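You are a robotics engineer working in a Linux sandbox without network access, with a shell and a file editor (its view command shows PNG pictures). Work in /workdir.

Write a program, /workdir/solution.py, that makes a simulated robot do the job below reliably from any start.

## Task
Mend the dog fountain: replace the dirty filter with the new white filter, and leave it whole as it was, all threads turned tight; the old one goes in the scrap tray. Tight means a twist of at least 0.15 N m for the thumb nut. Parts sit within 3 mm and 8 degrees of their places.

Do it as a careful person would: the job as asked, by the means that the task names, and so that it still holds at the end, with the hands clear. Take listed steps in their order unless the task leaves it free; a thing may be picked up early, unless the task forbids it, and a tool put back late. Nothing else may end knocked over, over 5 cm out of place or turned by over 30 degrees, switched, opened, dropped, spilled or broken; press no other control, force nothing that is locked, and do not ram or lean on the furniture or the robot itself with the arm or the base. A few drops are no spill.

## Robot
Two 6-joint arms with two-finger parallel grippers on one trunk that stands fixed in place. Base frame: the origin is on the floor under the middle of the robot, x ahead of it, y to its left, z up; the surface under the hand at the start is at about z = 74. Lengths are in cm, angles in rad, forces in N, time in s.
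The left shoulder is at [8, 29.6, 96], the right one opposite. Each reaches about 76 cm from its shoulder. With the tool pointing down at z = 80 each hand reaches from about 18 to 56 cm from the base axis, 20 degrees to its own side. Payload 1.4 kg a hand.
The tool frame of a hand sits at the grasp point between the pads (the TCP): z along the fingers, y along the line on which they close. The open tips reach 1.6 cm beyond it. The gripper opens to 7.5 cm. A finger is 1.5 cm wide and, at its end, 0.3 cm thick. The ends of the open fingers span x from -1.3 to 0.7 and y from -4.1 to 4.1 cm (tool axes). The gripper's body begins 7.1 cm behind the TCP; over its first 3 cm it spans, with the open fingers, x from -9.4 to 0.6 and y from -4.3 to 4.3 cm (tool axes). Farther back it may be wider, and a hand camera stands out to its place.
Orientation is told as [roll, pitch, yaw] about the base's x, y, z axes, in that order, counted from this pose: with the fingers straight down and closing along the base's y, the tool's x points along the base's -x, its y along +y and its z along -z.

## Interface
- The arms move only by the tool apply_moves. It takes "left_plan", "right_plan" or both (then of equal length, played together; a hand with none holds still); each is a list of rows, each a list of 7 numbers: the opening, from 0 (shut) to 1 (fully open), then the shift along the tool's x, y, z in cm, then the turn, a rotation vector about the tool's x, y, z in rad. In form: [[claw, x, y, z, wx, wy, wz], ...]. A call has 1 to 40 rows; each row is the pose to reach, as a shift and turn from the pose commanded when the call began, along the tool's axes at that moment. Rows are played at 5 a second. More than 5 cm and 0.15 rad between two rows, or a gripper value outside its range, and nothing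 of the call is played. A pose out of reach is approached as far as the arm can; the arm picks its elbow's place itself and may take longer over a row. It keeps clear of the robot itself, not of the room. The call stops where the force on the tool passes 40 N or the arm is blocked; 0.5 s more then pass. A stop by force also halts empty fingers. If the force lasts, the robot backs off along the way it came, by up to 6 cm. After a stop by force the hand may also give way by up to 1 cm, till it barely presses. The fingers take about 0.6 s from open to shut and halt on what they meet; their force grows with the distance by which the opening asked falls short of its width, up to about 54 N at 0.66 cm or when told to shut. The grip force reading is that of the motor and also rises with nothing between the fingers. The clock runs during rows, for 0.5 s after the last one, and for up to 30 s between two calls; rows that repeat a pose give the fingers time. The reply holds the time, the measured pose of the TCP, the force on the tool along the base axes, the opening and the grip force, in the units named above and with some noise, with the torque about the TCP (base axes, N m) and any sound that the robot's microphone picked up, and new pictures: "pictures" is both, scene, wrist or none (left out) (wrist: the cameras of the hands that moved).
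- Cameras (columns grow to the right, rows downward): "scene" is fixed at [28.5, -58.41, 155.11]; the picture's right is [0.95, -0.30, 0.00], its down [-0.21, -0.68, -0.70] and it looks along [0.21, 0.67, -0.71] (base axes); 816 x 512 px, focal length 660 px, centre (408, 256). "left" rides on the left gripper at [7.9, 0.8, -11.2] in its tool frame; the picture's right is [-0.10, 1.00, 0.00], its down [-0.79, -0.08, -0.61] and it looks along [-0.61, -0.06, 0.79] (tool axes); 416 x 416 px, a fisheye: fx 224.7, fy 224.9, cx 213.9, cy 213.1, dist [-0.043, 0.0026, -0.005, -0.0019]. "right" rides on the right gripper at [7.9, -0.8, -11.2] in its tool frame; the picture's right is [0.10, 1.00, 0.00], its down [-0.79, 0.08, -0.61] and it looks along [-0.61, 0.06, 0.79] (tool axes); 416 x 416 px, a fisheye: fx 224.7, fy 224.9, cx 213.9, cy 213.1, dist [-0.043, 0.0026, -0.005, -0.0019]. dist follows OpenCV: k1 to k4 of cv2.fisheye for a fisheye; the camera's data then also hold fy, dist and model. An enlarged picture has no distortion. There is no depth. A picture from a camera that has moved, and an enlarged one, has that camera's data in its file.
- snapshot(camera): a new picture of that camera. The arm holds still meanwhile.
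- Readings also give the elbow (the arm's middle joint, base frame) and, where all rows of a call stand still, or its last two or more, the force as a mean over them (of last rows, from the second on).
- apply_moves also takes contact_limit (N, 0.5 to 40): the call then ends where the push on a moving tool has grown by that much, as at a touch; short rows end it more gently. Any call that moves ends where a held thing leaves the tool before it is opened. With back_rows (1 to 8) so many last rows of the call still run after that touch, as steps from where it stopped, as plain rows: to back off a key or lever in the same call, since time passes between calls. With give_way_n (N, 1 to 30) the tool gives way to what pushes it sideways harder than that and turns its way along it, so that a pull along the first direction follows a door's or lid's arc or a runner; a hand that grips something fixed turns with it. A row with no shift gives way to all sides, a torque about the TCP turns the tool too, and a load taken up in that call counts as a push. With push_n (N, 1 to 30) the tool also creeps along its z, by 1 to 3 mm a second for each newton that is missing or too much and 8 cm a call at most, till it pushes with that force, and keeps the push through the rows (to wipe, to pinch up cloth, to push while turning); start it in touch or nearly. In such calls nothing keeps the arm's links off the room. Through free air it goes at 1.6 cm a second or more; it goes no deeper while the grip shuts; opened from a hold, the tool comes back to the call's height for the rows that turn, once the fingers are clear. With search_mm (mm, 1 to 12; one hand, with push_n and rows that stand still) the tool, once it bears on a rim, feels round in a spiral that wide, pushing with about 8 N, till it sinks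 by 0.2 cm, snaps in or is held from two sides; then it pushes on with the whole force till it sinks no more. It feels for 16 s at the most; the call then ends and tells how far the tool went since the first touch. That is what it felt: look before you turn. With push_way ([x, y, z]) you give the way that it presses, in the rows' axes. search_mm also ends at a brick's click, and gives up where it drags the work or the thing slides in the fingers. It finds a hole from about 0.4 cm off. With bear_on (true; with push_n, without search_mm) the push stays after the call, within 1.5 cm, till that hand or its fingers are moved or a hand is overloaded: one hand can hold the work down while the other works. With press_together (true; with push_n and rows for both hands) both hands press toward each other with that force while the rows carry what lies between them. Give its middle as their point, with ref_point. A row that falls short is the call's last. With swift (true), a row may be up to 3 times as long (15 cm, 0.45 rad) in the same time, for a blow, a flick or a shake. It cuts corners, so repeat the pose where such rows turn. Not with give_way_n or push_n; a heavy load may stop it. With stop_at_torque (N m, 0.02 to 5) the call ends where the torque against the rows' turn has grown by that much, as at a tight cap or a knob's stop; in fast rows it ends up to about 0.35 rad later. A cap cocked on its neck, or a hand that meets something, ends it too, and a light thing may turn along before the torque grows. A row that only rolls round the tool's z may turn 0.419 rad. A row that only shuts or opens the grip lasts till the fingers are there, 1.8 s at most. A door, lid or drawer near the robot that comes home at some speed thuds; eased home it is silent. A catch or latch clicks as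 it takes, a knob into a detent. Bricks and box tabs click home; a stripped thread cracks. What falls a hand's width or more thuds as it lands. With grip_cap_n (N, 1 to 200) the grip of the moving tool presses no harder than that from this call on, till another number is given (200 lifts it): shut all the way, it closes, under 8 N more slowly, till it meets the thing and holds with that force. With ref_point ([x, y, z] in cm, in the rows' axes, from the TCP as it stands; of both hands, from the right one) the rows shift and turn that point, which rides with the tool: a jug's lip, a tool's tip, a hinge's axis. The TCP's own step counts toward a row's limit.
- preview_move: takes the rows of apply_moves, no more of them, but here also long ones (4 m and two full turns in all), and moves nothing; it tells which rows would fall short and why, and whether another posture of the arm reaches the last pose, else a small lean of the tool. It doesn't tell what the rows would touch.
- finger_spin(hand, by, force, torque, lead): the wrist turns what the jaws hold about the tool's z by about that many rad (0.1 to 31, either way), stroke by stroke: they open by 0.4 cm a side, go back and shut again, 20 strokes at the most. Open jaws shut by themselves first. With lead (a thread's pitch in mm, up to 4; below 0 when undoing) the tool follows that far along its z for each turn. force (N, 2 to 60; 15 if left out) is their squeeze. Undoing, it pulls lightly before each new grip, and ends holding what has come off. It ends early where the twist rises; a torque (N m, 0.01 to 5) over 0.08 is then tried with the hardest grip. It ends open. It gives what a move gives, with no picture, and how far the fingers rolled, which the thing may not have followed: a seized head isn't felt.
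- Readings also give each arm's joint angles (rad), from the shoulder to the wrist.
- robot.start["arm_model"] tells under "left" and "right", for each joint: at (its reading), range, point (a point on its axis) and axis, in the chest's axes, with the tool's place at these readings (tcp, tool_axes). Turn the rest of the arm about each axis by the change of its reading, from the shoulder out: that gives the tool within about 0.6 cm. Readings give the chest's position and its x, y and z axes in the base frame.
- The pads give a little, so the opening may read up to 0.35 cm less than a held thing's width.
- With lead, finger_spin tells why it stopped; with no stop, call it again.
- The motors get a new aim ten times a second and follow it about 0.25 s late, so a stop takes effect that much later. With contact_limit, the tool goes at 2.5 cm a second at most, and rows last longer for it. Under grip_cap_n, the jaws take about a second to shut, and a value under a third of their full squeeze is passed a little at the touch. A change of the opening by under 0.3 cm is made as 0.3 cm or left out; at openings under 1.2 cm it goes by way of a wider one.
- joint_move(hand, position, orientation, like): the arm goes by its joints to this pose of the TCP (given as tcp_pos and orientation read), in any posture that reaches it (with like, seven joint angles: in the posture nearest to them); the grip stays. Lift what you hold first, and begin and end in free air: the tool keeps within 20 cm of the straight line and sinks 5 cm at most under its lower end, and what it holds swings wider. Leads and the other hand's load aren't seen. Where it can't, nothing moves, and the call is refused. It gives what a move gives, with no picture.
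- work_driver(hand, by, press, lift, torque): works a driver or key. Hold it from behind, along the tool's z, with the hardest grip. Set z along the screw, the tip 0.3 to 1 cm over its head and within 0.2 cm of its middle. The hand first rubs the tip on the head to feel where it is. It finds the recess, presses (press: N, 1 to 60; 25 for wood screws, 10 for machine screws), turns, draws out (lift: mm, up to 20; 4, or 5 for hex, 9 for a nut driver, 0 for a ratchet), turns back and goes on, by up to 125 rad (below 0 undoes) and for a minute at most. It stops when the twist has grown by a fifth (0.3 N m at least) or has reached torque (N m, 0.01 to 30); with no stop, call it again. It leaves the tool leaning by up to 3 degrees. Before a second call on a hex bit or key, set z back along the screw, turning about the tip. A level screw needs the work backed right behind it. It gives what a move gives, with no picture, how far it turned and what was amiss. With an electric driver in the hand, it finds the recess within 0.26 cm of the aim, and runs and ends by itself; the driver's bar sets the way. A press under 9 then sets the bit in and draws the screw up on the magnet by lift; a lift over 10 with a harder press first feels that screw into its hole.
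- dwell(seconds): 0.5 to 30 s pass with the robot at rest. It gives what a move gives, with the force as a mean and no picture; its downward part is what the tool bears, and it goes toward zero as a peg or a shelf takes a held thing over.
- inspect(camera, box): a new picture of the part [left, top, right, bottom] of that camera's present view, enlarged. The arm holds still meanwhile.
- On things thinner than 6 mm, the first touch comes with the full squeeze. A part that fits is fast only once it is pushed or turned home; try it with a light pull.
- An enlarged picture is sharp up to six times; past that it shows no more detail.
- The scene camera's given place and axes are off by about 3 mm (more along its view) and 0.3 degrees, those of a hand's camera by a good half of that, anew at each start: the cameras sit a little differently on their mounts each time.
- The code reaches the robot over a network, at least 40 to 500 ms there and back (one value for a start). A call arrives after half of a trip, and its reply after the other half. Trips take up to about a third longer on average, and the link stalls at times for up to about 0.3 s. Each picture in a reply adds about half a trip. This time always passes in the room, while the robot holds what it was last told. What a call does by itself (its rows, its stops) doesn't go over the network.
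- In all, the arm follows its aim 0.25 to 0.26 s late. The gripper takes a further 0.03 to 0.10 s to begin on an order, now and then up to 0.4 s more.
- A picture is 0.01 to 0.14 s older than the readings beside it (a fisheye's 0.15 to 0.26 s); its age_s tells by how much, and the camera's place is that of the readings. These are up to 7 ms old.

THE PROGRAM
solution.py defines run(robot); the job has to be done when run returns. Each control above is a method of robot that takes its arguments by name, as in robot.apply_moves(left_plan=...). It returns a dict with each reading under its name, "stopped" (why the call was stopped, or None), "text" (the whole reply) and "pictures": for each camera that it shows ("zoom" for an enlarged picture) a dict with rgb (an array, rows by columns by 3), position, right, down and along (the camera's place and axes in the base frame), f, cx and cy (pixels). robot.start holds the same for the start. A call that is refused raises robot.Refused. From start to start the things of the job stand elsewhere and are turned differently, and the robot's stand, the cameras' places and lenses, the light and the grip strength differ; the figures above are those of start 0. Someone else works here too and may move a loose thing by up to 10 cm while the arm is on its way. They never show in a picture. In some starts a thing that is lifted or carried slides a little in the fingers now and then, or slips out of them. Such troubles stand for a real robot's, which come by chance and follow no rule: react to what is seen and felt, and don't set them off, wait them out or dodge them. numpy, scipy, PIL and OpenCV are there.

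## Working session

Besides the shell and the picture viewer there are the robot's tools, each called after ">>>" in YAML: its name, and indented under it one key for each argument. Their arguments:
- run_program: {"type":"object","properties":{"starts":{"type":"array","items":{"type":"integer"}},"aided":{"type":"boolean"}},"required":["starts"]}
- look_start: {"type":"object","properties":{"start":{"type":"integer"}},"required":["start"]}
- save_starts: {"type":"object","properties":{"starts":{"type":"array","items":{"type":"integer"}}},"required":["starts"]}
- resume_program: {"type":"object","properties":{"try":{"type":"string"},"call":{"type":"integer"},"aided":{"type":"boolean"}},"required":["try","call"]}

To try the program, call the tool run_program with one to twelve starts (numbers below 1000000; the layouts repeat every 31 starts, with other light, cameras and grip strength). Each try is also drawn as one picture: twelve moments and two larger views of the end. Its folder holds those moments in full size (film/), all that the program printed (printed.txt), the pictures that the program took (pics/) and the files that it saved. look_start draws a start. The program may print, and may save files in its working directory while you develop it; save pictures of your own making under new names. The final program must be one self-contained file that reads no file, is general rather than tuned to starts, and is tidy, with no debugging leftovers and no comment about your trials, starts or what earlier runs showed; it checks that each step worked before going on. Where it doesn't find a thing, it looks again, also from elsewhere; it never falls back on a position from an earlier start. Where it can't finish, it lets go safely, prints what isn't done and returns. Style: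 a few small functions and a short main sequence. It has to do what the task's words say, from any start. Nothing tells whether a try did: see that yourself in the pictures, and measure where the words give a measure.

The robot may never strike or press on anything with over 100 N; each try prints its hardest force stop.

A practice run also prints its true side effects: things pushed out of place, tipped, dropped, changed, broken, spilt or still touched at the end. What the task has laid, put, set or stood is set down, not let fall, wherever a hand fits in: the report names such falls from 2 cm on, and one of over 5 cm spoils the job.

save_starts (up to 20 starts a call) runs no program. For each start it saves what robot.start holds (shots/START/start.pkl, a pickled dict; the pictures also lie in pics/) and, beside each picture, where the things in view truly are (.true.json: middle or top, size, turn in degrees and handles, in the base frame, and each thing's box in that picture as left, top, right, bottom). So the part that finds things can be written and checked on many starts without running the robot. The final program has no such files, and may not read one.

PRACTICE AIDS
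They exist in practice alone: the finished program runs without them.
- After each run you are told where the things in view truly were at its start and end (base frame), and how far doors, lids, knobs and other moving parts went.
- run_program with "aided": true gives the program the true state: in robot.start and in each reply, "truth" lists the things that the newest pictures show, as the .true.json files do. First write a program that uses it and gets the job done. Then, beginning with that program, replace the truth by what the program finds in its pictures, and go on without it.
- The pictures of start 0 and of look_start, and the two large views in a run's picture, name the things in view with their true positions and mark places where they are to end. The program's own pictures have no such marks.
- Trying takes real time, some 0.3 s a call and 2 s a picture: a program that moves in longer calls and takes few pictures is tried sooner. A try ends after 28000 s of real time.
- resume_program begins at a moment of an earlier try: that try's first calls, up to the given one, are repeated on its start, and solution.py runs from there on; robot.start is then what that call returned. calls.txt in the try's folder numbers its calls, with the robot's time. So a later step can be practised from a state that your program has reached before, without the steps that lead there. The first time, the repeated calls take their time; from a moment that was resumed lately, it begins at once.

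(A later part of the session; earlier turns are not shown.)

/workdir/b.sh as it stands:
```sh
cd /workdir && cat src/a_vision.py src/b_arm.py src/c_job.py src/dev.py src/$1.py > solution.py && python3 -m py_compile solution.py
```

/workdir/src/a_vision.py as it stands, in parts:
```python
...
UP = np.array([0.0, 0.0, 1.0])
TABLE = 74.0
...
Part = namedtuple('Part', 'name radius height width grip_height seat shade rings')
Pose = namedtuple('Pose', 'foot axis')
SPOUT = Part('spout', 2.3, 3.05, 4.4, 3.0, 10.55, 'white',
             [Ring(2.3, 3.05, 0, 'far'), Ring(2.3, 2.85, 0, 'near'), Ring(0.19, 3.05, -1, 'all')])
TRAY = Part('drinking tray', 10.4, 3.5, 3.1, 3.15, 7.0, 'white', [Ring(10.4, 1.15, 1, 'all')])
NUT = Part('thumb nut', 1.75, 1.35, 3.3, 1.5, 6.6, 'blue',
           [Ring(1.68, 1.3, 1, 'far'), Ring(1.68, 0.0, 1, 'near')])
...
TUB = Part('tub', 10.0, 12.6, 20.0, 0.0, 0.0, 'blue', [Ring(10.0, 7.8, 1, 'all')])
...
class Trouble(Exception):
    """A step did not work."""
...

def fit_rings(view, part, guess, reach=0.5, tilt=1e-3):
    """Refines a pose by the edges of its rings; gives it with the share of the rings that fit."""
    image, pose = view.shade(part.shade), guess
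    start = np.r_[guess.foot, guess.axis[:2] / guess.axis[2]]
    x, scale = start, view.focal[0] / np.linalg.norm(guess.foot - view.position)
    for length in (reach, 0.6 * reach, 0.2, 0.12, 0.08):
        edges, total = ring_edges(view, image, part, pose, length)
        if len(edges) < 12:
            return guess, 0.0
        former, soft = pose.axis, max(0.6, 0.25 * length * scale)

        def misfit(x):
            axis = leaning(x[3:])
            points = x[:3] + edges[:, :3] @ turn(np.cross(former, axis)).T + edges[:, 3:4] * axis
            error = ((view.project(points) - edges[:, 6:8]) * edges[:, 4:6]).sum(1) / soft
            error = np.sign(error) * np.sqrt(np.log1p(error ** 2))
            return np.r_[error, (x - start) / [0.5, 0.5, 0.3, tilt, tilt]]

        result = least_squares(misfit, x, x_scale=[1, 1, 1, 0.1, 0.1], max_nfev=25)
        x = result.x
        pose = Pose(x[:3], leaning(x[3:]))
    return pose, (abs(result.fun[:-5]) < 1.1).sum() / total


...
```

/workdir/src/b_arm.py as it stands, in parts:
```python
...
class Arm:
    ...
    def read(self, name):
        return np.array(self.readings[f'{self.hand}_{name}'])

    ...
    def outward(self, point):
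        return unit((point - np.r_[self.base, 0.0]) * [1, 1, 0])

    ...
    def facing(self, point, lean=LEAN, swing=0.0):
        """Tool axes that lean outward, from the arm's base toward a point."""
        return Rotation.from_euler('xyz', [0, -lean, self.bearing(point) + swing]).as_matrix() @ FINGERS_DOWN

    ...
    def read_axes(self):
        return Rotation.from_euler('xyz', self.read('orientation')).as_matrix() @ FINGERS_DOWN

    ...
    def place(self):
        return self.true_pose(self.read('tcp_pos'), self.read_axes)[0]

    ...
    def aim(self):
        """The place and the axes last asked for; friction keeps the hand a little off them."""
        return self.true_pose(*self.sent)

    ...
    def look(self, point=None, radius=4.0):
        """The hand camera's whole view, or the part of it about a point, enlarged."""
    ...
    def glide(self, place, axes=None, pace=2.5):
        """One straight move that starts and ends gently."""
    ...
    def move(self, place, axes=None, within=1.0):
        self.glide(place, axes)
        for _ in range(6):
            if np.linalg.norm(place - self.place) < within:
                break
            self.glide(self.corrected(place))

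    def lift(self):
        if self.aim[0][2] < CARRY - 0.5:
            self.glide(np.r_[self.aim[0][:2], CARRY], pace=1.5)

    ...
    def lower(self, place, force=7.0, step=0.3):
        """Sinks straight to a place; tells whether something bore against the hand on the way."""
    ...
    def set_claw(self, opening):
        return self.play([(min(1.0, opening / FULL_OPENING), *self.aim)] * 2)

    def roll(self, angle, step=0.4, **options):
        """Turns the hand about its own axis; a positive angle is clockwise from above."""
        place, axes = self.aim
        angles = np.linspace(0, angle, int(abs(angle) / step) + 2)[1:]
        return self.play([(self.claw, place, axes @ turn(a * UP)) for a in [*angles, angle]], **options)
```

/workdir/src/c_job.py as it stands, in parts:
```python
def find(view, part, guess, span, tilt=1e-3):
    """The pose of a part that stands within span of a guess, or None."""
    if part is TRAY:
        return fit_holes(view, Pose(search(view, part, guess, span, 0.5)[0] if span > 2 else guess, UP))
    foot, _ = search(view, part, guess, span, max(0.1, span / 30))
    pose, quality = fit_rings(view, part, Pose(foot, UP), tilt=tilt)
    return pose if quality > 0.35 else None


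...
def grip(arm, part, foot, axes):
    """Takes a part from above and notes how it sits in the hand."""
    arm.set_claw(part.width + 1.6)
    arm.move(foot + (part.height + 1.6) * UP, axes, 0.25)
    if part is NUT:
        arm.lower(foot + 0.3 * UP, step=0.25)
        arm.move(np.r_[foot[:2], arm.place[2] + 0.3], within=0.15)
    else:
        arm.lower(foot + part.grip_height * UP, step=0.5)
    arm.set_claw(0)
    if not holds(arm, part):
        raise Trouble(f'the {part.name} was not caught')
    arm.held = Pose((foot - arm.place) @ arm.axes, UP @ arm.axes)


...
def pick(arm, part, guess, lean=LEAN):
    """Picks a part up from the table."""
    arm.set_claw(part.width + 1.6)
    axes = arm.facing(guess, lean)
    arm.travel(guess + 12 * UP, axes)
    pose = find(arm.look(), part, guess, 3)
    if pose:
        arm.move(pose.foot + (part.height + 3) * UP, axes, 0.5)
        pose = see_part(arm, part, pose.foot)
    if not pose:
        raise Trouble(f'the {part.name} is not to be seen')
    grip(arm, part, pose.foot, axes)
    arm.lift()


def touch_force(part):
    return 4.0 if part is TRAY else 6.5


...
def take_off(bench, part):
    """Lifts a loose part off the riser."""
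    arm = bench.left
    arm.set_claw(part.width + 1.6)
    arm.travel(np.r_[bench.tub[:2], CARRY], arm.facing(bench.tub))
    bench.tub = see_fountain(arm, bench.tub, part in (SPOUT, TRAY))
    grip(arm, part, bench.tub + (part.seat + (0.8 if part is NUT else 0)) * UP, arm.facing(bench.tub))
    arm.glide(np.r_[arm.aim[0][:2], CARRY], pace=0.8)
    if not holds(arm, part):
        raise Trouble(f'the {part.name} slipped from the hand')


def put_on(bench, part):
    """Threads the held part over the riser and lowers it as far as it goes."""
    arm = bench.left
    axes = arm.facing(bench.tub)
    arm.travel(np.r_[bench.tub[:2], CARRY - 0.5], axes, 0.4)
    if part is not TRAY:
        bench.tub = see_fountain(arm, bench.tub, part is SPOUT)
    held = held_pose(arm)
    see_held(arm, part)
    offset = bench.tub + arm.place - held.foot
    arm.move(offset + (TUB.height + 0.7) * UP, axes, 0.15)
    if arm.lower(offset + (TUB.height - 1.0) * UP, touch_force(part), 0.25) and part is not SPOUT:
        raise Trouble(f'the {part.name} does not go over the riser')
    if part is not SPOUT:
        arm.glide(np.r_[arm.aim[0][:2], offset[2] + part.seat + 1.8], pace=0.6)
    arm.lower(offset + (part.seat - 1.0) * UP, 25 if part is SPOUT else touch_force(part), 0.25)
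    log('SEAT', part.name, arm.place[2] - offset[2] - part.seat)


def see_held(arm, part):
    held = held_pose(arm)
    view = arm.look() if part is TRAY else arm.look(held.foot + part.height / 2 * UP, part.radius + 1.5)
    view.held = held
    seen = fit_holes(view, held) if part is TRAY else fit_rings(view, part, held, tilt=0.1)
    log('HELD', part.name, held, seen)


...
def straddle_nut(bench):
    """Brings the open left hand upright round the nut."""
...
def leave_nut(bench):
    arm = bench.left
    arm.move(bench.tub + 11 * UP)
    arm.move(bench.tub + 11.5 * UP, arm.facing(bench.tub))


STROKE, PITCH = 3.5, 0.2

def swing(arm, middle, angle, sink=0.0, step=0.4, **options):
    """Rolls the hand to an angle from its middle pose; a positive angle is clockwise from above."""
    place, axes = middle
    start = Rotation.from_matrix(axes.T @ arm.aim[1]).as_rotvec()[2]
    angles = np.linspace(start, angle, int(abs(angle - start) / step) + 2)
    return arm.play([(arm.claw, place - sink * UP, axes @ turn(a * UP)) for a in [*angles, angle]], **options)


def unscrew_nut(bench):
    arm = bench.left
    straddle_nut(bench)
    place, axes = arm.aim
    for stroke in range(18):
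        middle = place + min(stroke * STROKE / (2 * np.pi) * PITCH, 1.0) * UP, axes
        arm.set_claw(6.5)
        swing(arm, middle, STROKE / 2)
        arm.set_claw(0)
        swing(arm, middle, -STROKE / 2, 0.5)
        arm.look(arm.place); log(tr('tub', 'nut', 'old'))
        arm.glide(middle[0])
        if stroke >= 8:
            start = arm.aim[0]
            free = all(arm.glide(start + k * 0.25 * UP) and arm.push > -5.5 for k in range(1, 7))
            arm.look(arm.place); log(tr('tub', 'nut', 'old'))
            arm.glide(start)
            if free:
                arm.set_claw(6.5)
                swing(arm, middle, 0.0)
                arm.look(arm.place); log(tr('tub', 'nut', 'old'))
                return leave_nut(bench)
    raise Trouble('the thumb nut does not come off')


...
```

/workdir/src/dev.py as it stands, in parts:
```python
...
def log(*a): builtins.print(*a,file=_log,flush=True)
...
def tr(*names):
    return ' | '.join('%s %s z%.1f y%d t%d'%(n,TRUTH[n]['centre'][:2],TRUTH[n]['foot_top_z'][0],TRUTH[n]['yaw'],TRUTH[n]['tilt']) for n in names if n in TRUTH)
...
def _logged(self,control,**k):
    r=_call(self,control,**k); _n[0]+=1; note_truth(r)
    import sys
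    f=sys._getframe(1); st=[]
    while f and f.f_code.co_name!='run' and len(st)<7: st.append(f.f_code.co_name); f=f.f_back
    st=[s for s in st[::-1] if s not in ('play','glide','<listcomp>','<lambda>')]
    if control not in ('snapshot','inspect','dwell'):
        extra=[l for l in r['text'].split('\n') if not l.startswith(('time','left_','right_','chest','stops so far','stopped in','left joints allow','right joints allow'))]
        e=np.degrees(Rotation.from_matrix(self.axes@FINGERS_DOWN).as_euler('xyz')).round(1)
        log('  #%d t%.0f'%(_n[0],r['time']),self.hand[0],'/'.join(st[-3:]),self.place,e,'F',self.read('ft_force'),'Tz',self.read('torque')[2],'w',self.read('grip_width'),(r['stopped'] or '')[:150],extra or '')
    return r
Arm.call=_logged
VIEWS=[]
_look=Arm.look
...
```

```bash
cd /workdir; sed -n '/TOUCH/,$p' runs/019_start0/log.txt | grep -v -E "unscrew_nut/(set_claw)|go/unscrew_nut \[" | cut -c1-175 | sed 's/go\///' | awk '/take_off/{f=1} !f' | tail -75
```

```text
TOUCH [49.45 19.74 81.51]
  #120 t160 l unscrew_nut/straddle_nut/move [49.47 19.76 81.78] [ -0.    0.3 -13.4] F [-2.  -0.1 -1.6] Tz 0.04 w 4.44  
  #121 t161 l unscrew_nut/straddle_nut/move [49.62 19.72 81.97] [ -0.    0.1 -13.4] F [-4.2  0.9 -1.1] Tz -0.06 w 4.44  
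  #123 t164 l unscrew_nut/swing [49.32 19.88 81.94] [  -0.8    0.  -112.3] F [ 7.5 -2.8 -0.5] Tz 0.06 w 6.54  
  #125 t168 l unscrew_nut/swing [49.6  19.68 81.73] [-0.2  0.3 85.2] F [1.4 1.9 2.9] Tz -0.05 w 3.38  
tub [49.4, 19.4] z74.0 y-122 t0 | nut [49.4, 19.4] z80.7 y75 t0 | old [49.4, 19.4] z77.6 y-122 t0
  #130 t175 l unscrew_nut/swing [49.29 19.89 82.01] [  -1.     0.3 -112.3] F [ 2.3 -0.3 -1.7] Tz 0.06 w 6.46  
  #132 t179 l unscrew_nut/swing [49.72 19.58 81.86] [-0.7  0.6 85.2] F [ 3.9 -1.5  3.9] Tz -0.06 w 3.4  
tub [49.6, 19.3] z74.0 y-120 t0 | nut [49.6, 19.3] z80.8 y-91 t0 | old [49.5, 19.2] z77.6 y-126 t0
  #137 t185 l unscrew_nut/swing [49.34 19.95 82.22] [  -0.7    0.  -112.1] F [ 7.1 -2.4 -0.9] Tz 0.0 w 6.5  
  #139 t189 l unscrew_nut/swing [49.88 19.47 82.03] [-0.9  0.6 85.3] F [ 3.5 -0.2  4.3] Tz -0.05 w 3.4  
tub [49.7, 19.3] z74.0 y-119 t0 | nut [49.7, 19.3] z80.9 y88 t0 | old [49.7, 19.1] z77.6 y-126 t0
  #144 t195 l unscrew_nut/swing [49.28 19.97 82.25] [  -0.9    0.2 -112.1] F [ 4.3 -1.1 -1.4] Tz 0.0 w 6.51  
  #146 t200 l unscrew_nut/swing [49.97 19.41 82.13] [-0.9  0.9 85.2] F [ 5.5 -0.9  3. ] Tz -0.02 w 3.39  
tub [49.8, 19.2] z74.0 y-118 t0 | nut [49.8, 19.2] z81.0 y-104 t0 | old [49.8, 19.0] z77.6 y-124 t0
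  #151 t206 l unscrew_nut/swing [49.34 19.97 82.39] [  -0.7    0.  -112.5] F [ 3.4 -1.3 -1.5] Tz 0.02 w 6.5  
  #153 t210 l unscrew_nut/swing [50.3  19.05 82.17] [-1.9  1.7 85.6] F [ 0.8 -1.5 -0.2] Tz -0.05 w 3.38  
tub [50.2, 18.9] z74.0 y-114 t0 | nut [50.3, 18.9] z81.1 y74 t0 | old [50.2, 18.8] z77.6 y-121 t0
  #158 t216 l unscrew_nut/swing [49.33 19.93 82.41] [  -0.8    0.2 -112.2] F [ 1.6 -0.3 -2.1] Tz 0.04 w 6.46  
  #160 t221 l unscrew_nut/swing [50.08 19.33 82.27] [-1.2  1.  85.5] F [ 4.5 -0.5  1.1] Tz -0.05 w 3.39  
tub [50.0, 19.0] z74.0 y-117 t0 | nut [50.0, 19.0] z81.2 y-149 t0 | old [50.0, 18.9] z77.6 y-124 t0
  #165 t227 l unscrew_nut/swing [49.3  19.98 82.55] [  -0.9    0.4 -112.2] F [ 3.3 -1.1 -1.2] Tz 0.04 w 6.5  
  #167 t232 l unscrew_nut/swing [50.32 18.67 82.37] [-1.8  2.5 85.3] F [ 5.2 -3.6  0.6] Tz -0.06 w 3.19  
tub [50.3, 18.9] z74.0 y-114 t0 | nut [50.3, 18.9] z81.3 y18 t0 | old [50.3, 18.8] z77.6 y-120 t0
  #172 t238 l unscrew_nut/swing [49.4  19.92 82.55] [  -0.7    0.5 -112.2] F [ 2.   0.2 -3.1] Tz 0.05 w 6.5  
  #174 t242 l unscrew_nut/swing [50.28 19.   82.48] [-1.7  2.2 85.2] F [ 5.9 -2.1  0.9] Tz -0.03 w 3.21  
tub [50.2, 19.1] z74.0 y-115 t0 | nut [50.2, 19.1] z81.3 y154 t0 | old [50.3, 19.0] z77.6 y-122 t0
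  #179 t249 l unscrew_nut/swing [49.24 19.97 82.74] [  -0.7    0.2 -112.2] F [ 1. -1. -2.] Tz 0.01 w 6.5  
  #181 t253 l unscrew_nut/swing [50.14 19.34 82.68] [-1.5  1.  85.3] F [3.3 0.6 3.6] Tz -0.03 w 3.34  
tub [50.1, 19.1] z74.0 y-114 t0 | nut [50.1, 19.1] z81.4 y-63 t0 | old [50.1, 19.0] z77.6 y-122 t0
  #185 t256 l unscrew_nut/<genexpr> [50.1  19.44 82.81] [-1.2  0.5 86.5] F [-0.1  0.2 -1.1] Tz -0.07 w 3.34  
  #186 t257 l unscrew_nut/<genexpr> [49.93 19.57 82.95] [-0.8  0.3 86.6] F [-1.4  0.2 -2.1] Tz -0.02 w 3.34  
  #187 t258 l unscrew_nut/<genexpr> [49.68 19.81 83.18] [ 0.  -0.3 86.6] F [-1.8  0.5 -7.6] Tz -0.01 w 3.33  
tub [49.4, 19.7] z73.9 y-115 t2 | nut [49.4, 19.7] z81.6 y-63 t2 | old [49.4, 19.7] z77.8 y-122 t2
  #192 t264 l unscrew_nut/swing [49.28 19.87 82.89] [  -0.9    0.2 -112.4] F [ 3.6 -0.9 -1.6] Tz 0.05 w 6.53  
  #194 t268 l unscrew_nut/swing [49.61 19.72 82.76] [-0.2 -0.1 85.1] F [0.6 0.5 3.3] Tz -0.1 w 3.39  
tub [49.4, 19.4] z74.0 y-114 t0 | nut [49.4, 19.4] z81.5 y136 t0 | old [49.5, 19.3] z77.6 y-121 t0
  #198 t272 l unscrew_nut/<genexpr> [49.58 19.79 82.96] [ 0.1 -0.5 86.6] F [-4.9  0.3 -2.5] Tz -0.06 w 3.39  
  #199 t273 l unscrew_nut/<genexpr> [49.56 19.83 83.09] [ 0.3 -0.8 86.6] F [-4.7  1.2 -6. ] Tz -0.03 w 3.39  
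tub [49.2, 19.6] z73.9 y-113 t1 | nut [49.3, 19.6] z81.7 y137 t1 | old [49.3, 19.5] z77.7 y-120 t1
  #204 t279 l unscrew_nut/swing [49.21 19.9  82.81] [  -1.     0.2 -112.2] F [ 0.6 -0.1 -2. ] Tz 0.03 w 6.5  
  #206 t283 l unscrew_nut/swing [49.84 19.76 82.72] [-1.  -0.4 85.5] F [2.2 1.  2.8] Tz -0.06 w 3.19  
tub [49.7, 19.6] z74.0 y-116 t0 | nut [49.7, 19.6] z81.6 y-28 t0 | old [49.7, 19.5] z77.6 y-123 t0
  #210 t286 l unscrew_nut/<genexpr> [49.58 19.81 83.  ] [-0.1 -0.7 86.7] F [-3.   1.  -6.5] Tz -0.04 w 3.18  
tub [49.4, 19.7] z74.0 y-116 t1 | nut [49.4, 19.7] z81.8 y-28 t1 | old [49.4, 19.6] z77.7 y-123 t1
  #215 t293 l unscrew_nut/swing [49.27 19.84 82.9 ] [  -0.9    0.3 -112.2] F [ 2.1 -0.2 -1.1] Tz 0.06 w 6.48  
  #217 t297 l unscrew_nut/swing [49.7  20.08 82.77] [-0.7 -1.  85.3] F [3.2 3.  6.6] Tz -0.07 w 3.38  
tub [49.5, 19.8] z74.0 y-117 t0 | nut [49.5, 19.8] z81.7 y165 t0 | old [49.6, 19.7] z77.6 y-125 t0
  #221 t300 l unscrew_nut/<genexpr> [49.5  19.95 83.02] [ 0.1 -1.1 86.6] F [-7.3  1.1 -5.9] Tz -0.05 w 3.38  
tub [49.3, 19.6] z73.9 y-117 t1 | nut [49.3, 19.6] z81.9 y165 t1 | old [49.3, 19.5] z77.7 y-124 t1
  #226 t307 l unscrew_nut/swing [49.24 19.9  82.82] [  -1.     0.1 -112.3] F [ 1.2 -0.4 -1.6] Tz 0.06 w 6.46  
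  #228 t311 l unscrew_nut/swing [49.89 19.75 82.68] [-0.9 -0.1 85.9] F [4.2 0.2 3.4] Tz -0.04 w 3.4  
tub [49.7, 19.6] z74.0 y-116 t0 | nut [49.8, 19.5] z81.8 y-1 t1 | old [49.7, 19.5] z77.6 y-124 t0
  #232 t314 l unscrew_nut/<genexpr> [49.79 19.74 82.98] [-0.4 -0.2 86.7] F [ 2.9  0.8 -2.1] Tz 0.01 w 3.4  
  #233 t315 l unscrew_nut/<genexpr> [49.78 19.69 83.19] [-0.4 -0.1 86.7] F [ 1.6  0.9 -3.1] Tz -0.06 w 3.4  
  #234 t316 l unscrew_nut/<genexpr> [49.8  19.68 83.47] [-0.3 -0.3 86.7] F [ 0.2  1.2 -2.8] Tz -0.04 w 3.4  
  #235 t318 l unscrew_nut/<genexpr> [49.76 19.68 83.67] [-0.3 -0.3 86.7] F [ 1.7 -0.1 -3.5] Tz -0.02 w 3.4  
  #236 t318 l unscrew_nut/<genexpr> [49.79 19.7  84.06] [-0.5 -0.3 86.7] F [ 6.4 -0.8 -0.5] Tz -0.04 w 3.4  
  #237 t320 l unscrew_nut/<genexpr> [49.78 19.7  84.2 ] [-0.5 -0.3 86.7] F [ 3.7  1.2 -2.2] Tz -0.03 w 3.4  
tub [49.7, 19.6] z74.0 y-116 t0 | nut [49.6, 19.5] z83.2 y-1 t1 | old [49.7, 19.5] z77.6 y-124 t0
  #242 t325 l unscrew_nut/swing [49.84 19.55 83.38] [  0.1  -0.6 -12. ] F [-1.   0.   1.4] Tz 0.03 w 6.51  
tub [49.7, 19.6] z74.0 y-116 t0 | nut [49.7, 19.6] z81.8 y-1 t0 | old [49.7, 19.5] z77.6 y-124 t0
  #245 t328 l unscrew_nut/leave_nut/move [49.6  19.62 84.59] [  0.1   0.3 -12.9] F [-0.8 -1.3 -2.4] Tz 0.05 w 6.51  
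  #246 t330 l unscrew_nut/leave_nut/move [48.97 19.84 84.95] [ -0.2 -23.5 -12.9] F [ 1.3 -1.1 -2.5] Tz 0.03 w 6.51  
```

```bash
cd /workdir; sed -n '/TOUCH/,$p' runs/019_start0/log.txt | awk '/take_off/{f=1} f' | cut -c1-175 | sed 's/go\///' | awk '{k=$4; if(k!=p){ if(l!="")print l; print $0; l=""} else l=$0; p=k}' | cut -c1-150 | head -120
```

```text
  #247 t331 l take_off/set_claw [49.31 19.77 85.24] [ -0.2 -24.3 -12.9] F [ 5.1 -0.9 -0.4] Tz 0.09 w 4.9  
  #248 t333 l take_off/travel/lift [49.69 19.59 91.14] [ -0.2 -25.1 -13. ] F [ 0.7  0.  -2.6] Tz 0.03 w 4.9  
  #249 t334 l take_off/travel/move [49.69 19.59 91.16] [ -0.2 -25.1 -13. ] F [ 0.2  0.4 -3.1] Tz 0.02 w 4.9  
  #252 t336 l take_off/grip/set_claw [49.7  19.6  91.75] [  0.6 -24.9 -13.3] F [ 0.3  0.3 -2.3] Tz 0.0 w 4.9  
  #253 t338 l take_off/grip/move [50.3  19.62 84.49] [  0.3 -25.  -12.9] F [-0.6  0.   3.2] Tz 0.02 w 4.9  
  #254 t339 l take_off/grip/lower [50.31 19.62 84.3 ] [  0.3 -25.  -12.9] F [-0.8 -0.9  1.4] Tz 0.03 w 4.9  
  #265 t350 l take_off/grip/lower [50.35 19.58 81.71] [  0.3 -25.  -12.9] F [-0.9 -0.3  1.3] Tz 0.01 w 4.9  
  #266 t351 l take_off/grip/move [50.4  19.67 81.81] [  0.3 -25.1 -12.8] F [ 0.5 -1.5 -1.5] Tz 0.03 w 4.9  
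  #270 t355 l take_off/grip/move [50.31 19.67 82.03] [  0.3 -25.3 -12.8] F [ 5.4  0.  -0.6] Tz 0.0 w 4.9  
  #271 t357 l take_off/grip/set_claw [50.28 19.71 82.02] [  0.3 -25.3 -13.1] F [ 6.6 -1.7 -0.1] Tz 0.01 w 3.31  
  #272 t362 l take_off [50.24 19.71 91.17] [  0.3 -25.2 -13.2] F [-0.6  0.7 -1.8] Tz -0.02 w 3.31  
HELD thumb nut Pose(foot=array([50.27, 19.63, 90.55]), axis=array([ 0., -0.,  1.])) (Pose(foot=array([50.4 , 19.62, 90.88]), axis=array([-0.01,  0.  ,
  #275 t366 l put/travel [33.74 22.41 91.49] [  0.3 -24.8 -15.7] F [ 3.7 -0.3  1.7] Tz -0.03 w 3.31  
  #276 t368 l put/travel/move [33.73 22.33 75.95] [  0.1 -24.7 -15.5] F [ 0.5 -0.7  2.2] Tz -0.02 w 3.31  
  #277 t369 l put/lower [33.72 22.37 75.67] [  0.1 -24.7 -15.4] F [-0.1  0.1  2.9] Tz 0.0 w 3.31  
  #280 t372 l put/lower [33.61 22.46 75.01] [  0.1 -24.2 -15.3] F [-9.1  3.7 26. ] Tz -0.1 w 3.31  
  #281 t374 l put/release [33.62 22.41 75.05] [  0.1 -24.2 -15.3] F [-5.1  2.5 17.7] Tz -0.03 w 3.31  
  #282 t375 l put/release/set_claw [33.72 22.77 75.09] [  1.  -24.4 -15.7] F [-3.3  2.4 17.1] Tz -0.09 w 4.89  
  #283 t379 l put/lift [34.05 22.56 91.31] [  0.6 -25.2 -15.6] F [-0.1  0.3 -2.7] Tz 0.0 w 4.92  
  #284 t380 l take_off/set_claw [34.06 22.52 91.39] [  0.5 -25.4 -15.8] F [ 0.2 -0.8 -1.4] Tz -0.02 w 6.22  
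  #285 t383 l take_off/travel/move [50.57 19.66 91.61] [  0.1 -25.5 -13.4] F [-7.1  1.  -2.1] Tz 0.01 w 6.22  
  #288 t385 l take_off/grip/set_claw [50.57 19.67 91.74] [  0.4 -26.  -13.4] F [-4.5  1.3 -1.2] Tz -0.01 w 6.22  
  #289 t387 l take_off/grip/move [49.99 19.87 82.36] [  0.4 -25.  -13.3] F [-2.7  0.3  1.2] Tz 0.04 w 6.22  
  #290 t388 l take_off/grip/lower [50.   19.9  81.79] [  0.2 -24.5 -13.2] F [-4.8  1.4  1.2] Tz -0.01 w 6.22  
  #294 t392 l take_off/grip/lower [50.14 19.82 79.9 ] [  0.2 -24.8 -13.2] F [-0.9 -0.4  2.1] Tz 0.03 w 6.22  
  #295 t394 l take_off/grip/set_claw [50.24 19.74 79.88] [  0.2 -24.9 -13.1] F [-4.9  1.4  1.9] Tz -0.06 w 4.74  
  #296 t399 l take_off [50.37 19.74 91.18] [  0.2 -25.1 -12.9] F [ 0.6 -0.6 -2.3] Tz -0.01 w 4.74  
HELD dirty filter Pose(foot=array([50.29, 19.83, 88.9 ]), axis=array([-0.,  0.,  1.])) (Pose(foot=array([49.52, 19.95, 89.41]), axis=array([-0.04,  0.
  #299 t404 l put/travel [35.43  8.66 91.34] [ -0.2 -24.3 -36.2] F [ 4.5 -2.6  0. ] Tz -0.04 w 4.74  
  #300 t406 l put/travel/move [35.44  8.56 77.72] [ -0.2 -24.7 -36. ] F [ 0.9 -0.3  1.6] Tz -0.01 w 4.74  
  #301 t408 l put/lower [35.47  8.58 77.29] [ -0.2 -24.5 -36. ] F [-1.9  1.3  1.3] Tz -0.04 w 4.74  
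  #305 t412 l put/lower [35.64  8.56 76.34] [ -0.2 -24.8 -35.9] F [-2.8  3.4  8.8] Tz -0.03 w 4.74  
  #306 t412 l put/release [35.69  8.58 76.38] [ -0.1 -24.9 -35.8] F [-1.1  0.9  4.6] Tz -0.01 w 4.74  
  #307 t414 l put/release/set_claw [35.73  8.59 76.34] [ -0.2 -24.9 -35.7] F [-3.3  1.3  2. ] Tz -0.01 w 6.24  
  #308 t418 l put/lift [35.83  8.58 91.27] [ -0.2 -24.9 -35.9] F [-0.1 -0.6 -2.5] Tz -0.02 w 6.24  
  #309 t421 l rest/travel/move [30.28 25.43 98.44] [  0.1 -24.9 -10.2] F [ 1.3 -1.3 -1. ] Tz 0.09 w 6.24  
  #310 t422 r pick/set_claw [ 30.04 -25.42  98.53] [  0.2 -25.   10.4] F [0.3 1.2 0.6] Tz 0.02 w 6.21  
  #311 t428 r pick/travel [35.77  8.66 91.68] [ -0.1 -25.8  52.1] F [-4.5 -5.8 -1.7] Tz -0.03 w 6.21  
  #312 t429 r pick/travel/move [35.54  8.43 86.23] [ -0.1 -25.   52.1] F [-0.5 -0.1  1.4] Tz -0.04 w 6.21  
  #315 t432 r pick/move [34.96  8.06 81.03] [ -0.1 -24.7  52.4] F [-0.4 -0.2  2.3] Tz -0.03 w 6.21  
  #318 t435 r pick/grip/set_claw [34.97  8.07 81.01] [ -0.1 -24.8  52.4] F [ 0.1 -0.1  2. ] Tz 0.0 w 6.21  
  #319 t436 r pick/grip/move [34.64  7.72 79.92] [ -0.1 -24.7  52.4] F [ 0.9 -0.1  1.8] Tz -0.04 w 6.21  
  #320 t437 r pick/grip/move [34.57  7.79 79.68] [ -0.2 -24.6  52.5] F [-2.1 -3.3  1.4] Tz -0.04 w 6.21  
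  #321 t438 r pick/grip/lower [34.61  7.85 79.19] [ -0.2 -24.6  52.5] F [-1.9 -2.9  1.2] Tz 0.02 w 6.21  
  #325 t442 r pick/grip/lower [34.73  7.95 77.37] [ -0.1 -24.8  52.4] F [0.1 0.7 0.9] Tz -0.06 w 6.21  
  #326 t443 r pick/grip/set_claw [34.72  7.96 77.36] [ -0.2 -24.8  52.4] F [-1.3 -1.   2.9] Tz 0.03 w 4.96  
  #327 t447 r pick/lift [34.79  7.95 91.14] [ -0.1 -24.8  52.5] F [ 0.6 -0.1 -3.5] Tz 0.0 w 4.96  
  #328 t451 r put/travel [ 48.94 -15.42  91.57] [ -0.2 -25.3  18.6] F [-6.  -1.1 -2.2] Tz -0.01 w 4.96  
  #329 t454 r put/travel/move [ 48.68 -15.43  78.14] [ -0.2 -24.5  18.6] F [0.1 0.5 2.2] Tz -0.02 w 4.96  
  #330 t455 r put/lower [ 48.66 -15.47  77.8 ] [ -0.2 -24.5  18.6] F [-0.1 -0.2  1.4] Tz -0.03 w 4.96  
  #332 t457 r put/lower [ 48.73 -15.43  77.45] [ -0.2 -24.5  18.6] F [-5.7 -1.9 10.5] Tz -0.09 w 4.96  
  #333 t458 r put/release [ 48.78 -15.41  77.5 ] [ -0.2 -24.6  18.6] F [-4.5 -2.3  6.3] Tz -0.07 w 4.96  
  #334 t460 r put/release/set_claw [ 48.82 -15.42  77.58] [ -0.3 -24.7  18.6] F [-0.6 -0.1 -0.4] Tz 0.04 w 6.17  
  #335 t464 r put/lift [ 49.08 -15.34  91.16] [ -0.1 -25.   18.6] F [-0.1  0.8 -2.7] Tz -0.08 w 6.17  
  #338 t469 r rest/travel/move [ 30.3  -25.48  98.55] [ -0.1 -25.6  10.2] F [2.6 2.4 1.6] Tz -0.03 w 6.17  
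  #339 t470 l pick/set_claw [30.23 25.46 98.52] [  0.1 -25.1 -10.4] F [ 0.  -0.9  0.2] Tz 0.03 w 6.24  
  #340 t475 l pick/travel [33.65 -6.89 91.65] [  0.2 -25.4 -52.9] F [-0.8  1.1 -0.1] Tz 0.06 w 6.24  
  #341 t476 l pick/travel/move [33.47 -6.67 86.2 ] [  0.2 -24.8 -52.9] F [-0.4 -0.3  2.2] Tz 0.06 w 6.24  
  #344 t479 l pick/move [33.69 -5.91 81.48] [  0.1 -24.8 -52.8] F [0.3 0.5 1.7] Tz 0.04 w 6.24  
  #347 t482 l pick/grip/set_claw [33.72 -5.93 81.46] [  0.2 -24.9 -52.8] F [0.1 0.  1.3] Tz 0.04 w 6.24  
  #348 t483 l pick/grip/move [33.96 -5.94 79.71] [  0.2 -24.9 -52.8] F [-2.1 -0.1  1.2] Tz 0.05 w 6.24  
  #349 t484 l pick/grip/lower [33.89 -6.02 79.21] [  0.2 -25.  -52.9] F [-0.6  0.4  2.4] Tz 0.04 w 6.24  
  #353 t488 l pick/grip/lower [33.88 -5.93 77.25] [  0.2 -24.9 -52.9] F [-0.4  0.9  2.8] Tz 0.1 w 6.24  
  #354 t489 l pick/grip/set_claw [33.84 -6.03 77.22] [  0.2 -25.  -53. ] F [-2.8  3.1  3.3] Tz 0.03 w 4.9  
  #355 t493 l pick/lift [34.01 -6.07 91.25] [  0.1 -25.  -53.2] F [-0.6  0.1 -2.2] Tz 0.03 w 4.9  
  #356 t498 l put_on/travel/move [50.34 19.75 91.05] [  0.2 -25.6 -13. ] F [-6.6  0.7 -1.7] Tz 0.03 w 4.9  
HELD white filter Pose(foot=array([50.3 , 19.78, 88.74]), axis=array([-0.01,  0.  ,  1.  ])) (Pose(foot=array([49.88, 19.84, 88.78]), axis=array([-0.0
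  #361 t501 l put_on/move [50.03 19.8  89.74] [  0.  -24.6 -13. ] F [-0.2 -0.9  1. ] Tz 0.0 w 4.9  
  #362 t502 l put_on/move [50.07 19.77 89.7 ] [  0.  -24.6 -13. ] F [-1.5  0.9  1.1] Tz 0.0 w 4.9  
  #363 t503 l put_on/lower [50.09 19.79 89.5 ] [  0.1 -24.6 -12.9] F [-0.2  0.4  2.2] Tz 0.04 w 4.9  
  #368 t508 l put_on/lower [49.8  19.77 87.87] [ -0.  -22.4 -13. ] F [-9.   2.1 -1. ] Tz 0.0 w 4.9  
  #369 t513 l put_on [49.73 19.82 81.62] [ -0. -22. -13.] F [-2.5  0.2  3.3] Tz 0.0 w 4.9  
  #370 t514 l put_on/lower [49.71 19.82 81.39] [ -0. -22. -13.] F [-2.4  0.2  1.9] Tz -0.01 w 4.9  
  #374 t518 l put_on/lower [49.7  19.74 80.62] [ -0.  -22.  -12.9] F [-3.3  1.5  7.9] Tz 0.03 w 4.9  
SEAT white filter 0.7095431152000287
  #375 t519 l release [49.72 19.76 80.64] [ -0.  -22.  -12.9] F [-3.9  0.8  6.6] Tz -0.03 w 4.9  
  #376 t521 l release/set_claw [49.68 19.79 80.69] [  0.1 -22.  -13.1] F [-0.1  0.  -0.8] Tz -0.03 w 6.21  ["left hand out of reach, approached as far
  #377 t523 l pick/set_claw [49.68 19.77 80.69] [  0.1 -22.  -13.1] F [-0.3  0.6 -0.5] Tz 0.0 w 4.9 stopped in row 2 (left hand): the held thing left 
  #378 t526 l pick/travel/lift [49.7  19.81 91.13] [  0.1 -21.9 -13.1] F [ 0.4 -0.2 -3. ] Tz 0.03 w 4.9  
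  #379 t529 l pick/travel [33.56 22.5  91.37] [  0.1 -24.3 -15.3] F [ 3.5  0.4 -0.1] Tz -0.02 w 4.9  
  #380 t530 l pick/travel/move [33.58 22.46 86.07] [  0.1 -24.6 -15.4] F [0.  0.6 1.5] Tz -0.03 w 4.9  
  #383 t533 l pick/move [33.17 22.55 78.1 ] [  0.  -22.3 -15.2] F [-7.7  2.6 29.3] Tz -0.02 w 4.9  
```

```bash
cd /workdir; grep -E "#(36[2-9]|37[0-7]) " runs/019_start0/log.txt | cut -c1-420; grep HELD runs/019_start0/log.txt; grep -n -E "^ *(36[5-8]|376)[ .:]" runs/019_start0/calls.txt | cut -c1-600
```

```text
  #362 t502 l go/put_on/move [50.07 19.77 89.7 ] [  0.  -24.6 -13. ] F [-1.5  0.9  1.1] Tz 0.0 w 4.9  
  #363 t503 l go/put_on/lower [50.09 19.79 89.5 ] [  0.1 -24.6 -12.9] F [-0.2  0.4  2.2] Tz 0.04 w 4.9  
  #364 t504 l go/put_on/lower [49.92 19.77 89.24] [  0.  -24.3 -13. ] F [-2.2 -0.5  4.2] Tz 0.03 w 4.9  
  #365 t505 l go/put_on/lower [49.81 19.86 88.98] [  0.1 -23.6 -12.9] F [-3.9  0.6  3.8] Tz -0.02 w 4.9  
  #366 t506 l go/put_on/lower [49.81 19.88 88.47] [  0.  -23.2 -12.9] F [-6.8  1.6 -0.7] Tz -0.01 w 4.9  
  #367 t507 l go/put_on/lower [49.81 19.88 88.2 ] [  0.  -22.8 -12.9] F [-6.1  1.2  0. ] Tz -0.01 w 4.9  
  #368 t508 l go/put_on/lower [49.8  19.77 87.87] [ -0.  -22.4 -13. ] F [-9.   2.1 -1. ] Tz 0.0 w 4.9  
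  #369 t513 l go/put_on [49.73 19.82 81.62] [ -0. -22. -13.] F [-2.5  0.2  3.3] Tz 0.0 w 4.9  
  #370 t514 l go/put_on/lower [49.71 19.82 81.39] [ -0. -22. -13.] F [-2.4  0.2  1.9] Tz -0.01 w 4.9  
  #371 t515 l go/put_on/lower [49.76 19.83 81.17] [ -0. -22. -13.] F [-2.1  0.4  2.7] Tz -0.01 w 4.9  
  #372 t516 l go/put_on/lower [49.71 19.77 80.89] [ -0.  -22.  -12.9] F [-1.7  1.5  2.8] Tz 0.02 w 4.9  
  #373 t517 l go/put_on/lower [49.72 19.78 80.67] [ -0. -22. -13.] F [-2.1  0.8  5. ] Tz -0.03 w 4.9  
  #374 t518 l go/put_on/lower [49.7  19.74 80.62] [ -0.  -22.  -12.9] F [-3.3  1.5  7.9] Tz 0.03 w 4.9  
  #375 t519 l go/release [49.72 19.76 80.64] [ -0.  -22.  -12.9] F [-3.9  0.8  6.6] Tz -0.03 w 4.9  
  #376 t521 l go/release/set_claw [49.68 19.79 80.69] [  0.1 -22.  -13.1] F [-0.1  0.  -0.8] Tz -0.03 w 6.21  ["left hand out of reach, approached as far as the arm can: row 1 (row 1: the arm can't take that pose from this posture; short by 0.0 cm and 0.052 rad)"]
  #377 t523 l go/pick/set_claw [49.68 19.77 80.69] [  0.1 -22.  -13.1] F [-0.3  0.6 -0.5] Tz 0.0 w 4.9 stopped in row 2 (left hand): the held thing left the tool; the commanded pose is now the measured one 
HELD thumb nut Pose(foot=array([50.27, 19.63, 90.55]), axis=array([ 0., -0.,  1.])) (Pose(foot=array([50.4 , 19.62, 90.88]), axis=array([-0.01,  0.  ,  1.  ])), np.float64(0.6785714285714286))
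HELD dirty filter Pose(foot=array([50.29, 19.83, 88.9 ]), axis=array([-0.,  0.,  1.])) (Pose(foot=array([49.52, 19.95, 89.41]), axis=array([-0.04,  0.01,  1.  ])), np.float64(0.8273809523809523))
HELD white filter Pose(foot=array([50.3 , 19.78, 88.74]), axis=array([-0.01,  0.  ,  1.  ])) (Pose(foot=array([49.88, 19.84, 88.78]), axis=array([-0.01,  0.02,  1.  ])), np.float64(0.6896551724137931))
365:365 505.4 s apply_moves
366:366 506.4 s apply_moves
367:367 507.4 s apply_moves
368:368 508.5 s apply_moves
376:376 520.9 s apply_moves
```

```bash
cd /workdir; python3 - <<'E'
s=open('src/c_job.py').read()
i=s.index('def unscrew_nut(bench)')
s=s[:i]+'''def stroke(arm, middle, angle, **options):
    """Takes a new grip of the nut and turns it by an angle, bearing down so that the tub stays."""
    arm.set_claw(WIDE)
    swing(arm, middle, -angle / 2)
    arm.set_claw(0)
    arm.glide(middle[0] - BEAR * UP)
    reply = swing(arm, middle, angle / 2, BEAR, **options)
    arm.look(arm.place); log(tr('tub', 'nut', 'old', 'new'))
    return reply


def unscrew_nut(bench):
    arm = bench.left
    straddle_nut(bench)
    middle = arm.aim
    for count in range(18):
        stroke(arm, middle, -STROKE)
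        arm.glide(middle[0])
        if count >= 13:
            break
    arm.set_claw(WIDE)
    swing(arm, middle, 0.0)
    leave_nut(bench)


def tighten_nut(bench):
    arm = bench.left
    straddle_nut(bench)
    middle = arm.aim
    for count in range(22):
        if stroke(arm, middle, STROKE, step=0.2, stop_at_torque=0.12)['stopped']:
            break
        arm.glide(middle[0])
    arm.lower(arm.place - UP, 15)
    for k in range(8):
        arm.roll(0.04)
        arm.look(arm.place); log(tr('tub', 'nut', 'old', 'new'))
        if arm.read('torque')[2] > 0.5:
            break
    arm.glide(np.r_[arm.aim[0][:2], middle[0][2]])
    arm.set_claw(WIDE)
    swing(arm, middle, 0.0)
    leave_nut(bench)
'''
s=s.replace("STROKE, PITCH = 3.5, 0.2","STROKE, BEAR, WIDE = 3.5, 0.4, 6.5")
s=s.replace('''    if part is NUT:
        arm.lower(foot + 0.3 * UP, step=0.25)
        arm.move(np.r_[foot[:2], arm.place[2] + 0.3], within=0.15)
''','''    arm.look(); arm.look(foot + part.height / 2 * UP, part.radius + 1)
    if part is NUT and foot[2] < TABLE + 3:
        arm.lower(foot + 0.3 * UP, step=0.2)
        arm.move(np.r_[foot[:2], arm.place[2] + 0.2], within=0.15)
''')
s=s.replace("(0.8 if part is NUT else 0)","(1.2 if part is NUT else 0)")
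s=s.replace('''    arm.set_claw(part.width + 1.6)
    axes = arm.facing(guess, lean)''','''    arm.lift()
    arm.set_claw(part.width + 1.6)
    axes = arm.facing(guess, lean)''')
s=s.replace("    grip(arm, part, pose.foot, axes)\n    arm.lift()","    log('PICK', part.name, pose.foot)\n    grip(arm, part, np.r_[pose.foot[:2], TABLE], axes)\n    arm.look(arm.place)\n    arm.lift()")
old=s[s.index("    arm.move(offset + (TUB.height + 0.7) * UP, axes, 0.15)"):s.index("    if part is not SPOUT:\n        arm.glide(np.r_[arm.aim[0][:2], offset[2]")]
new='''    ahead = arm.outward(bench.tub)
    for nudge in (0, -0.35, 0.35, -0.7, 0.7):
        arm.move(offset + nudge * ahead + (TUB.height + 0.7) * UP, axes, 0.15)
        arm.look(); arm.look(arm.place - UP, 4); log('OVER', nudge, tr('tub', 'nut', 'new', 'tray', 'spout'))
        if not arm.lower(offset + nudge * ahead + (TUB.height - 1.0) * UP, touch_force(part), 0.25):
            break
    else:
        raise Trouble(f'the {part.name} does not go over the riser')
    offset = np.r_[arm.place[:2], offset[2]]
'''
s=s.replace(old,new)
s=s.replace("offset[2] + part.seat + 1.8]","offset[2] + part.seat + (2.4 if part is NUT else 1.8)]")
s=s.replace("    view.held = held\n","    view.held = tuple(held)\n")
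s=s.replace("NUT = Part('thumb nut', 1.75, 1.35, 3.3, 1.5,","NUT = Part('thumb nut', 1.75, 1.35, 3.3, 1.4,")
open('src/c_job.py','w').write(s)
s=open('src/a_vision.py').read()
s=s.replace("NUT = Part('thumb nut', 1.75, 1.35, 3.3, 1.5,","NUT = Part('thumb nut', 1.75, 1.35, 3.3, 1.4,")
s=s.replace("[0.5, 0.5, 0.3, tilt, tilt]","[0.5, 0.5, rise, tilt, tilt]").replace("def fit_rings(view, part, guess, reach=0.5, tilt=1e-3):","def fit_rings(view, part, guess, reach=0.5, tilt=1e-3, rise=0.3):")
open('src/a_vision.py','w').write(s)
s=open('src/c_job.py').read()
s=s.replace("pose, quality = fit_rings(view, part, Pose(foot, UP), tilt=tilt)","pose, quality = fit_rings(view, part, Pose(foot, UP), tilt=tilt, rise=0.3 if part is TUB else 0.003)")
open('src/c_job.py','w').write(s)
s=open('src/dev.py').read()
s=s.replace("(r['stopped'] or '')[:150],extra or '')","(r['stopped'] or '')[:150],extra or '')\n        d=np.linalg.norm(Rotation.from_matrix(self.axes.T@self.read_axes@self.sent[1].T@self.axes).as_rotvec())\n        if 'reach' in r['text']: log('   JOINTS',self.read('joint angles'),[l for l in r['text'].split('\\n') if 'allow' in l])")
s=s.replace("        d=np.linalg.norm(Rotation.from_matrix(self.axes.T@self.read_axes@self.sent[1].T@self.axes).as_rotvec())\n","")
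open('src/dev.py','w').write(s)
E
cat > tmp/lg.sh <<'E'
#!/bin/sh
# usage: lg.sh RUN FROMPATTERN [width] : compact log (first and last line of each run of like calls)
f=$(ls -d /workdir/runs/$1*/ | head -1)log.txt
sed -n "/$2/,\$p" $f | sed 's/go\///' | awk '{k=$3 $4; if($1 !~ /^#/){ if(l!="")print l; l=""; print; p=""; next} if(k!=p){ if(l!="")print l; print $0; l=""} else l=$0; p=k}' | cut -c1-${3:-150}
E
chmod +x tmp/lg.sh; sh b.sh t5
```

```text
(no output)
```

>>> run_program:
  starts: [0]
  aided: true

```text
start 0: the program crashed; ended at 436 s after 321 calls; force stops 0; side effects: none; picture: runs/020_start0/film.png
truly, at the start (base frame, cm): fountain tub middle [56.4, 17.9, 80.3], turned -123.0 degrees; white filter middle [33.4, -6.8, 75.5], turned 62.0 degrees; steel drinking tray middle [56.4, 17.9, 82.7], turned -123.0 degrees; fountain spout middle [56.4, 17.9, 86.1], turned -123.0 degrees; scrap top [48.8, -15.4, 74.4], turned -51.0 degrees; china owl middle [48.5, -1.0, 78.6], turned -79.0 degrees; scrap tray middle [48.8, -15.4, 75.5], turned -51.0 degrees; china duck middle [36.5, 56.9, 77.6], turned -86.0 degrees
truly, at the end (base frame, cm): fountain tub middle [49.5, 19.2, 80.3], turned -106.0 degrees; white filter middle [33.4, -6.8, 75.5], turned 62.0 degrees; steel drinking tray middle [58.5, 42.2, 75.7], turned -101.0 degrees; thumb nut middle [33.5, 22.2, 74.7], turned -104.0 degrees; dirty filter middle [35.1, 8.3, 75.5], turned -137.0 degrees; scrap top [48.8, -15.4, 74.4], turned -51.0 degrees; china owl middle [48.5, -1.0, 78.6], turned -79.0 degrees; scrap tray middle [48.8, -15.4, 75.5], turned -51.0 degrees; china duck middle [36.5, 56.9, 77.6], turned -86.0 degrees
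Traceback (most recent call last):
  File "solution.py", line 732, in run
    try: go(robot)
         ~~^^^^^^^
  File "solution.py", line 747, in go
    lean=R.lean_for(scrap); pick(R,OLD_FILTER,park[OLD_FILTER.name],lean); put(R,OLD_FILTER,scrap,lean); R.look(); rest(R)
                            ~~~~^^^^^^^^^^^^^^^^^^^^^^^^^^^^^^^^^^^^^^^^^
  File "solution.py", line 496, in pick
    raise Trouble(f'the {part.name} is not to be seen')
<run_path>.Trouble: the dirty filter is not to be seen
```

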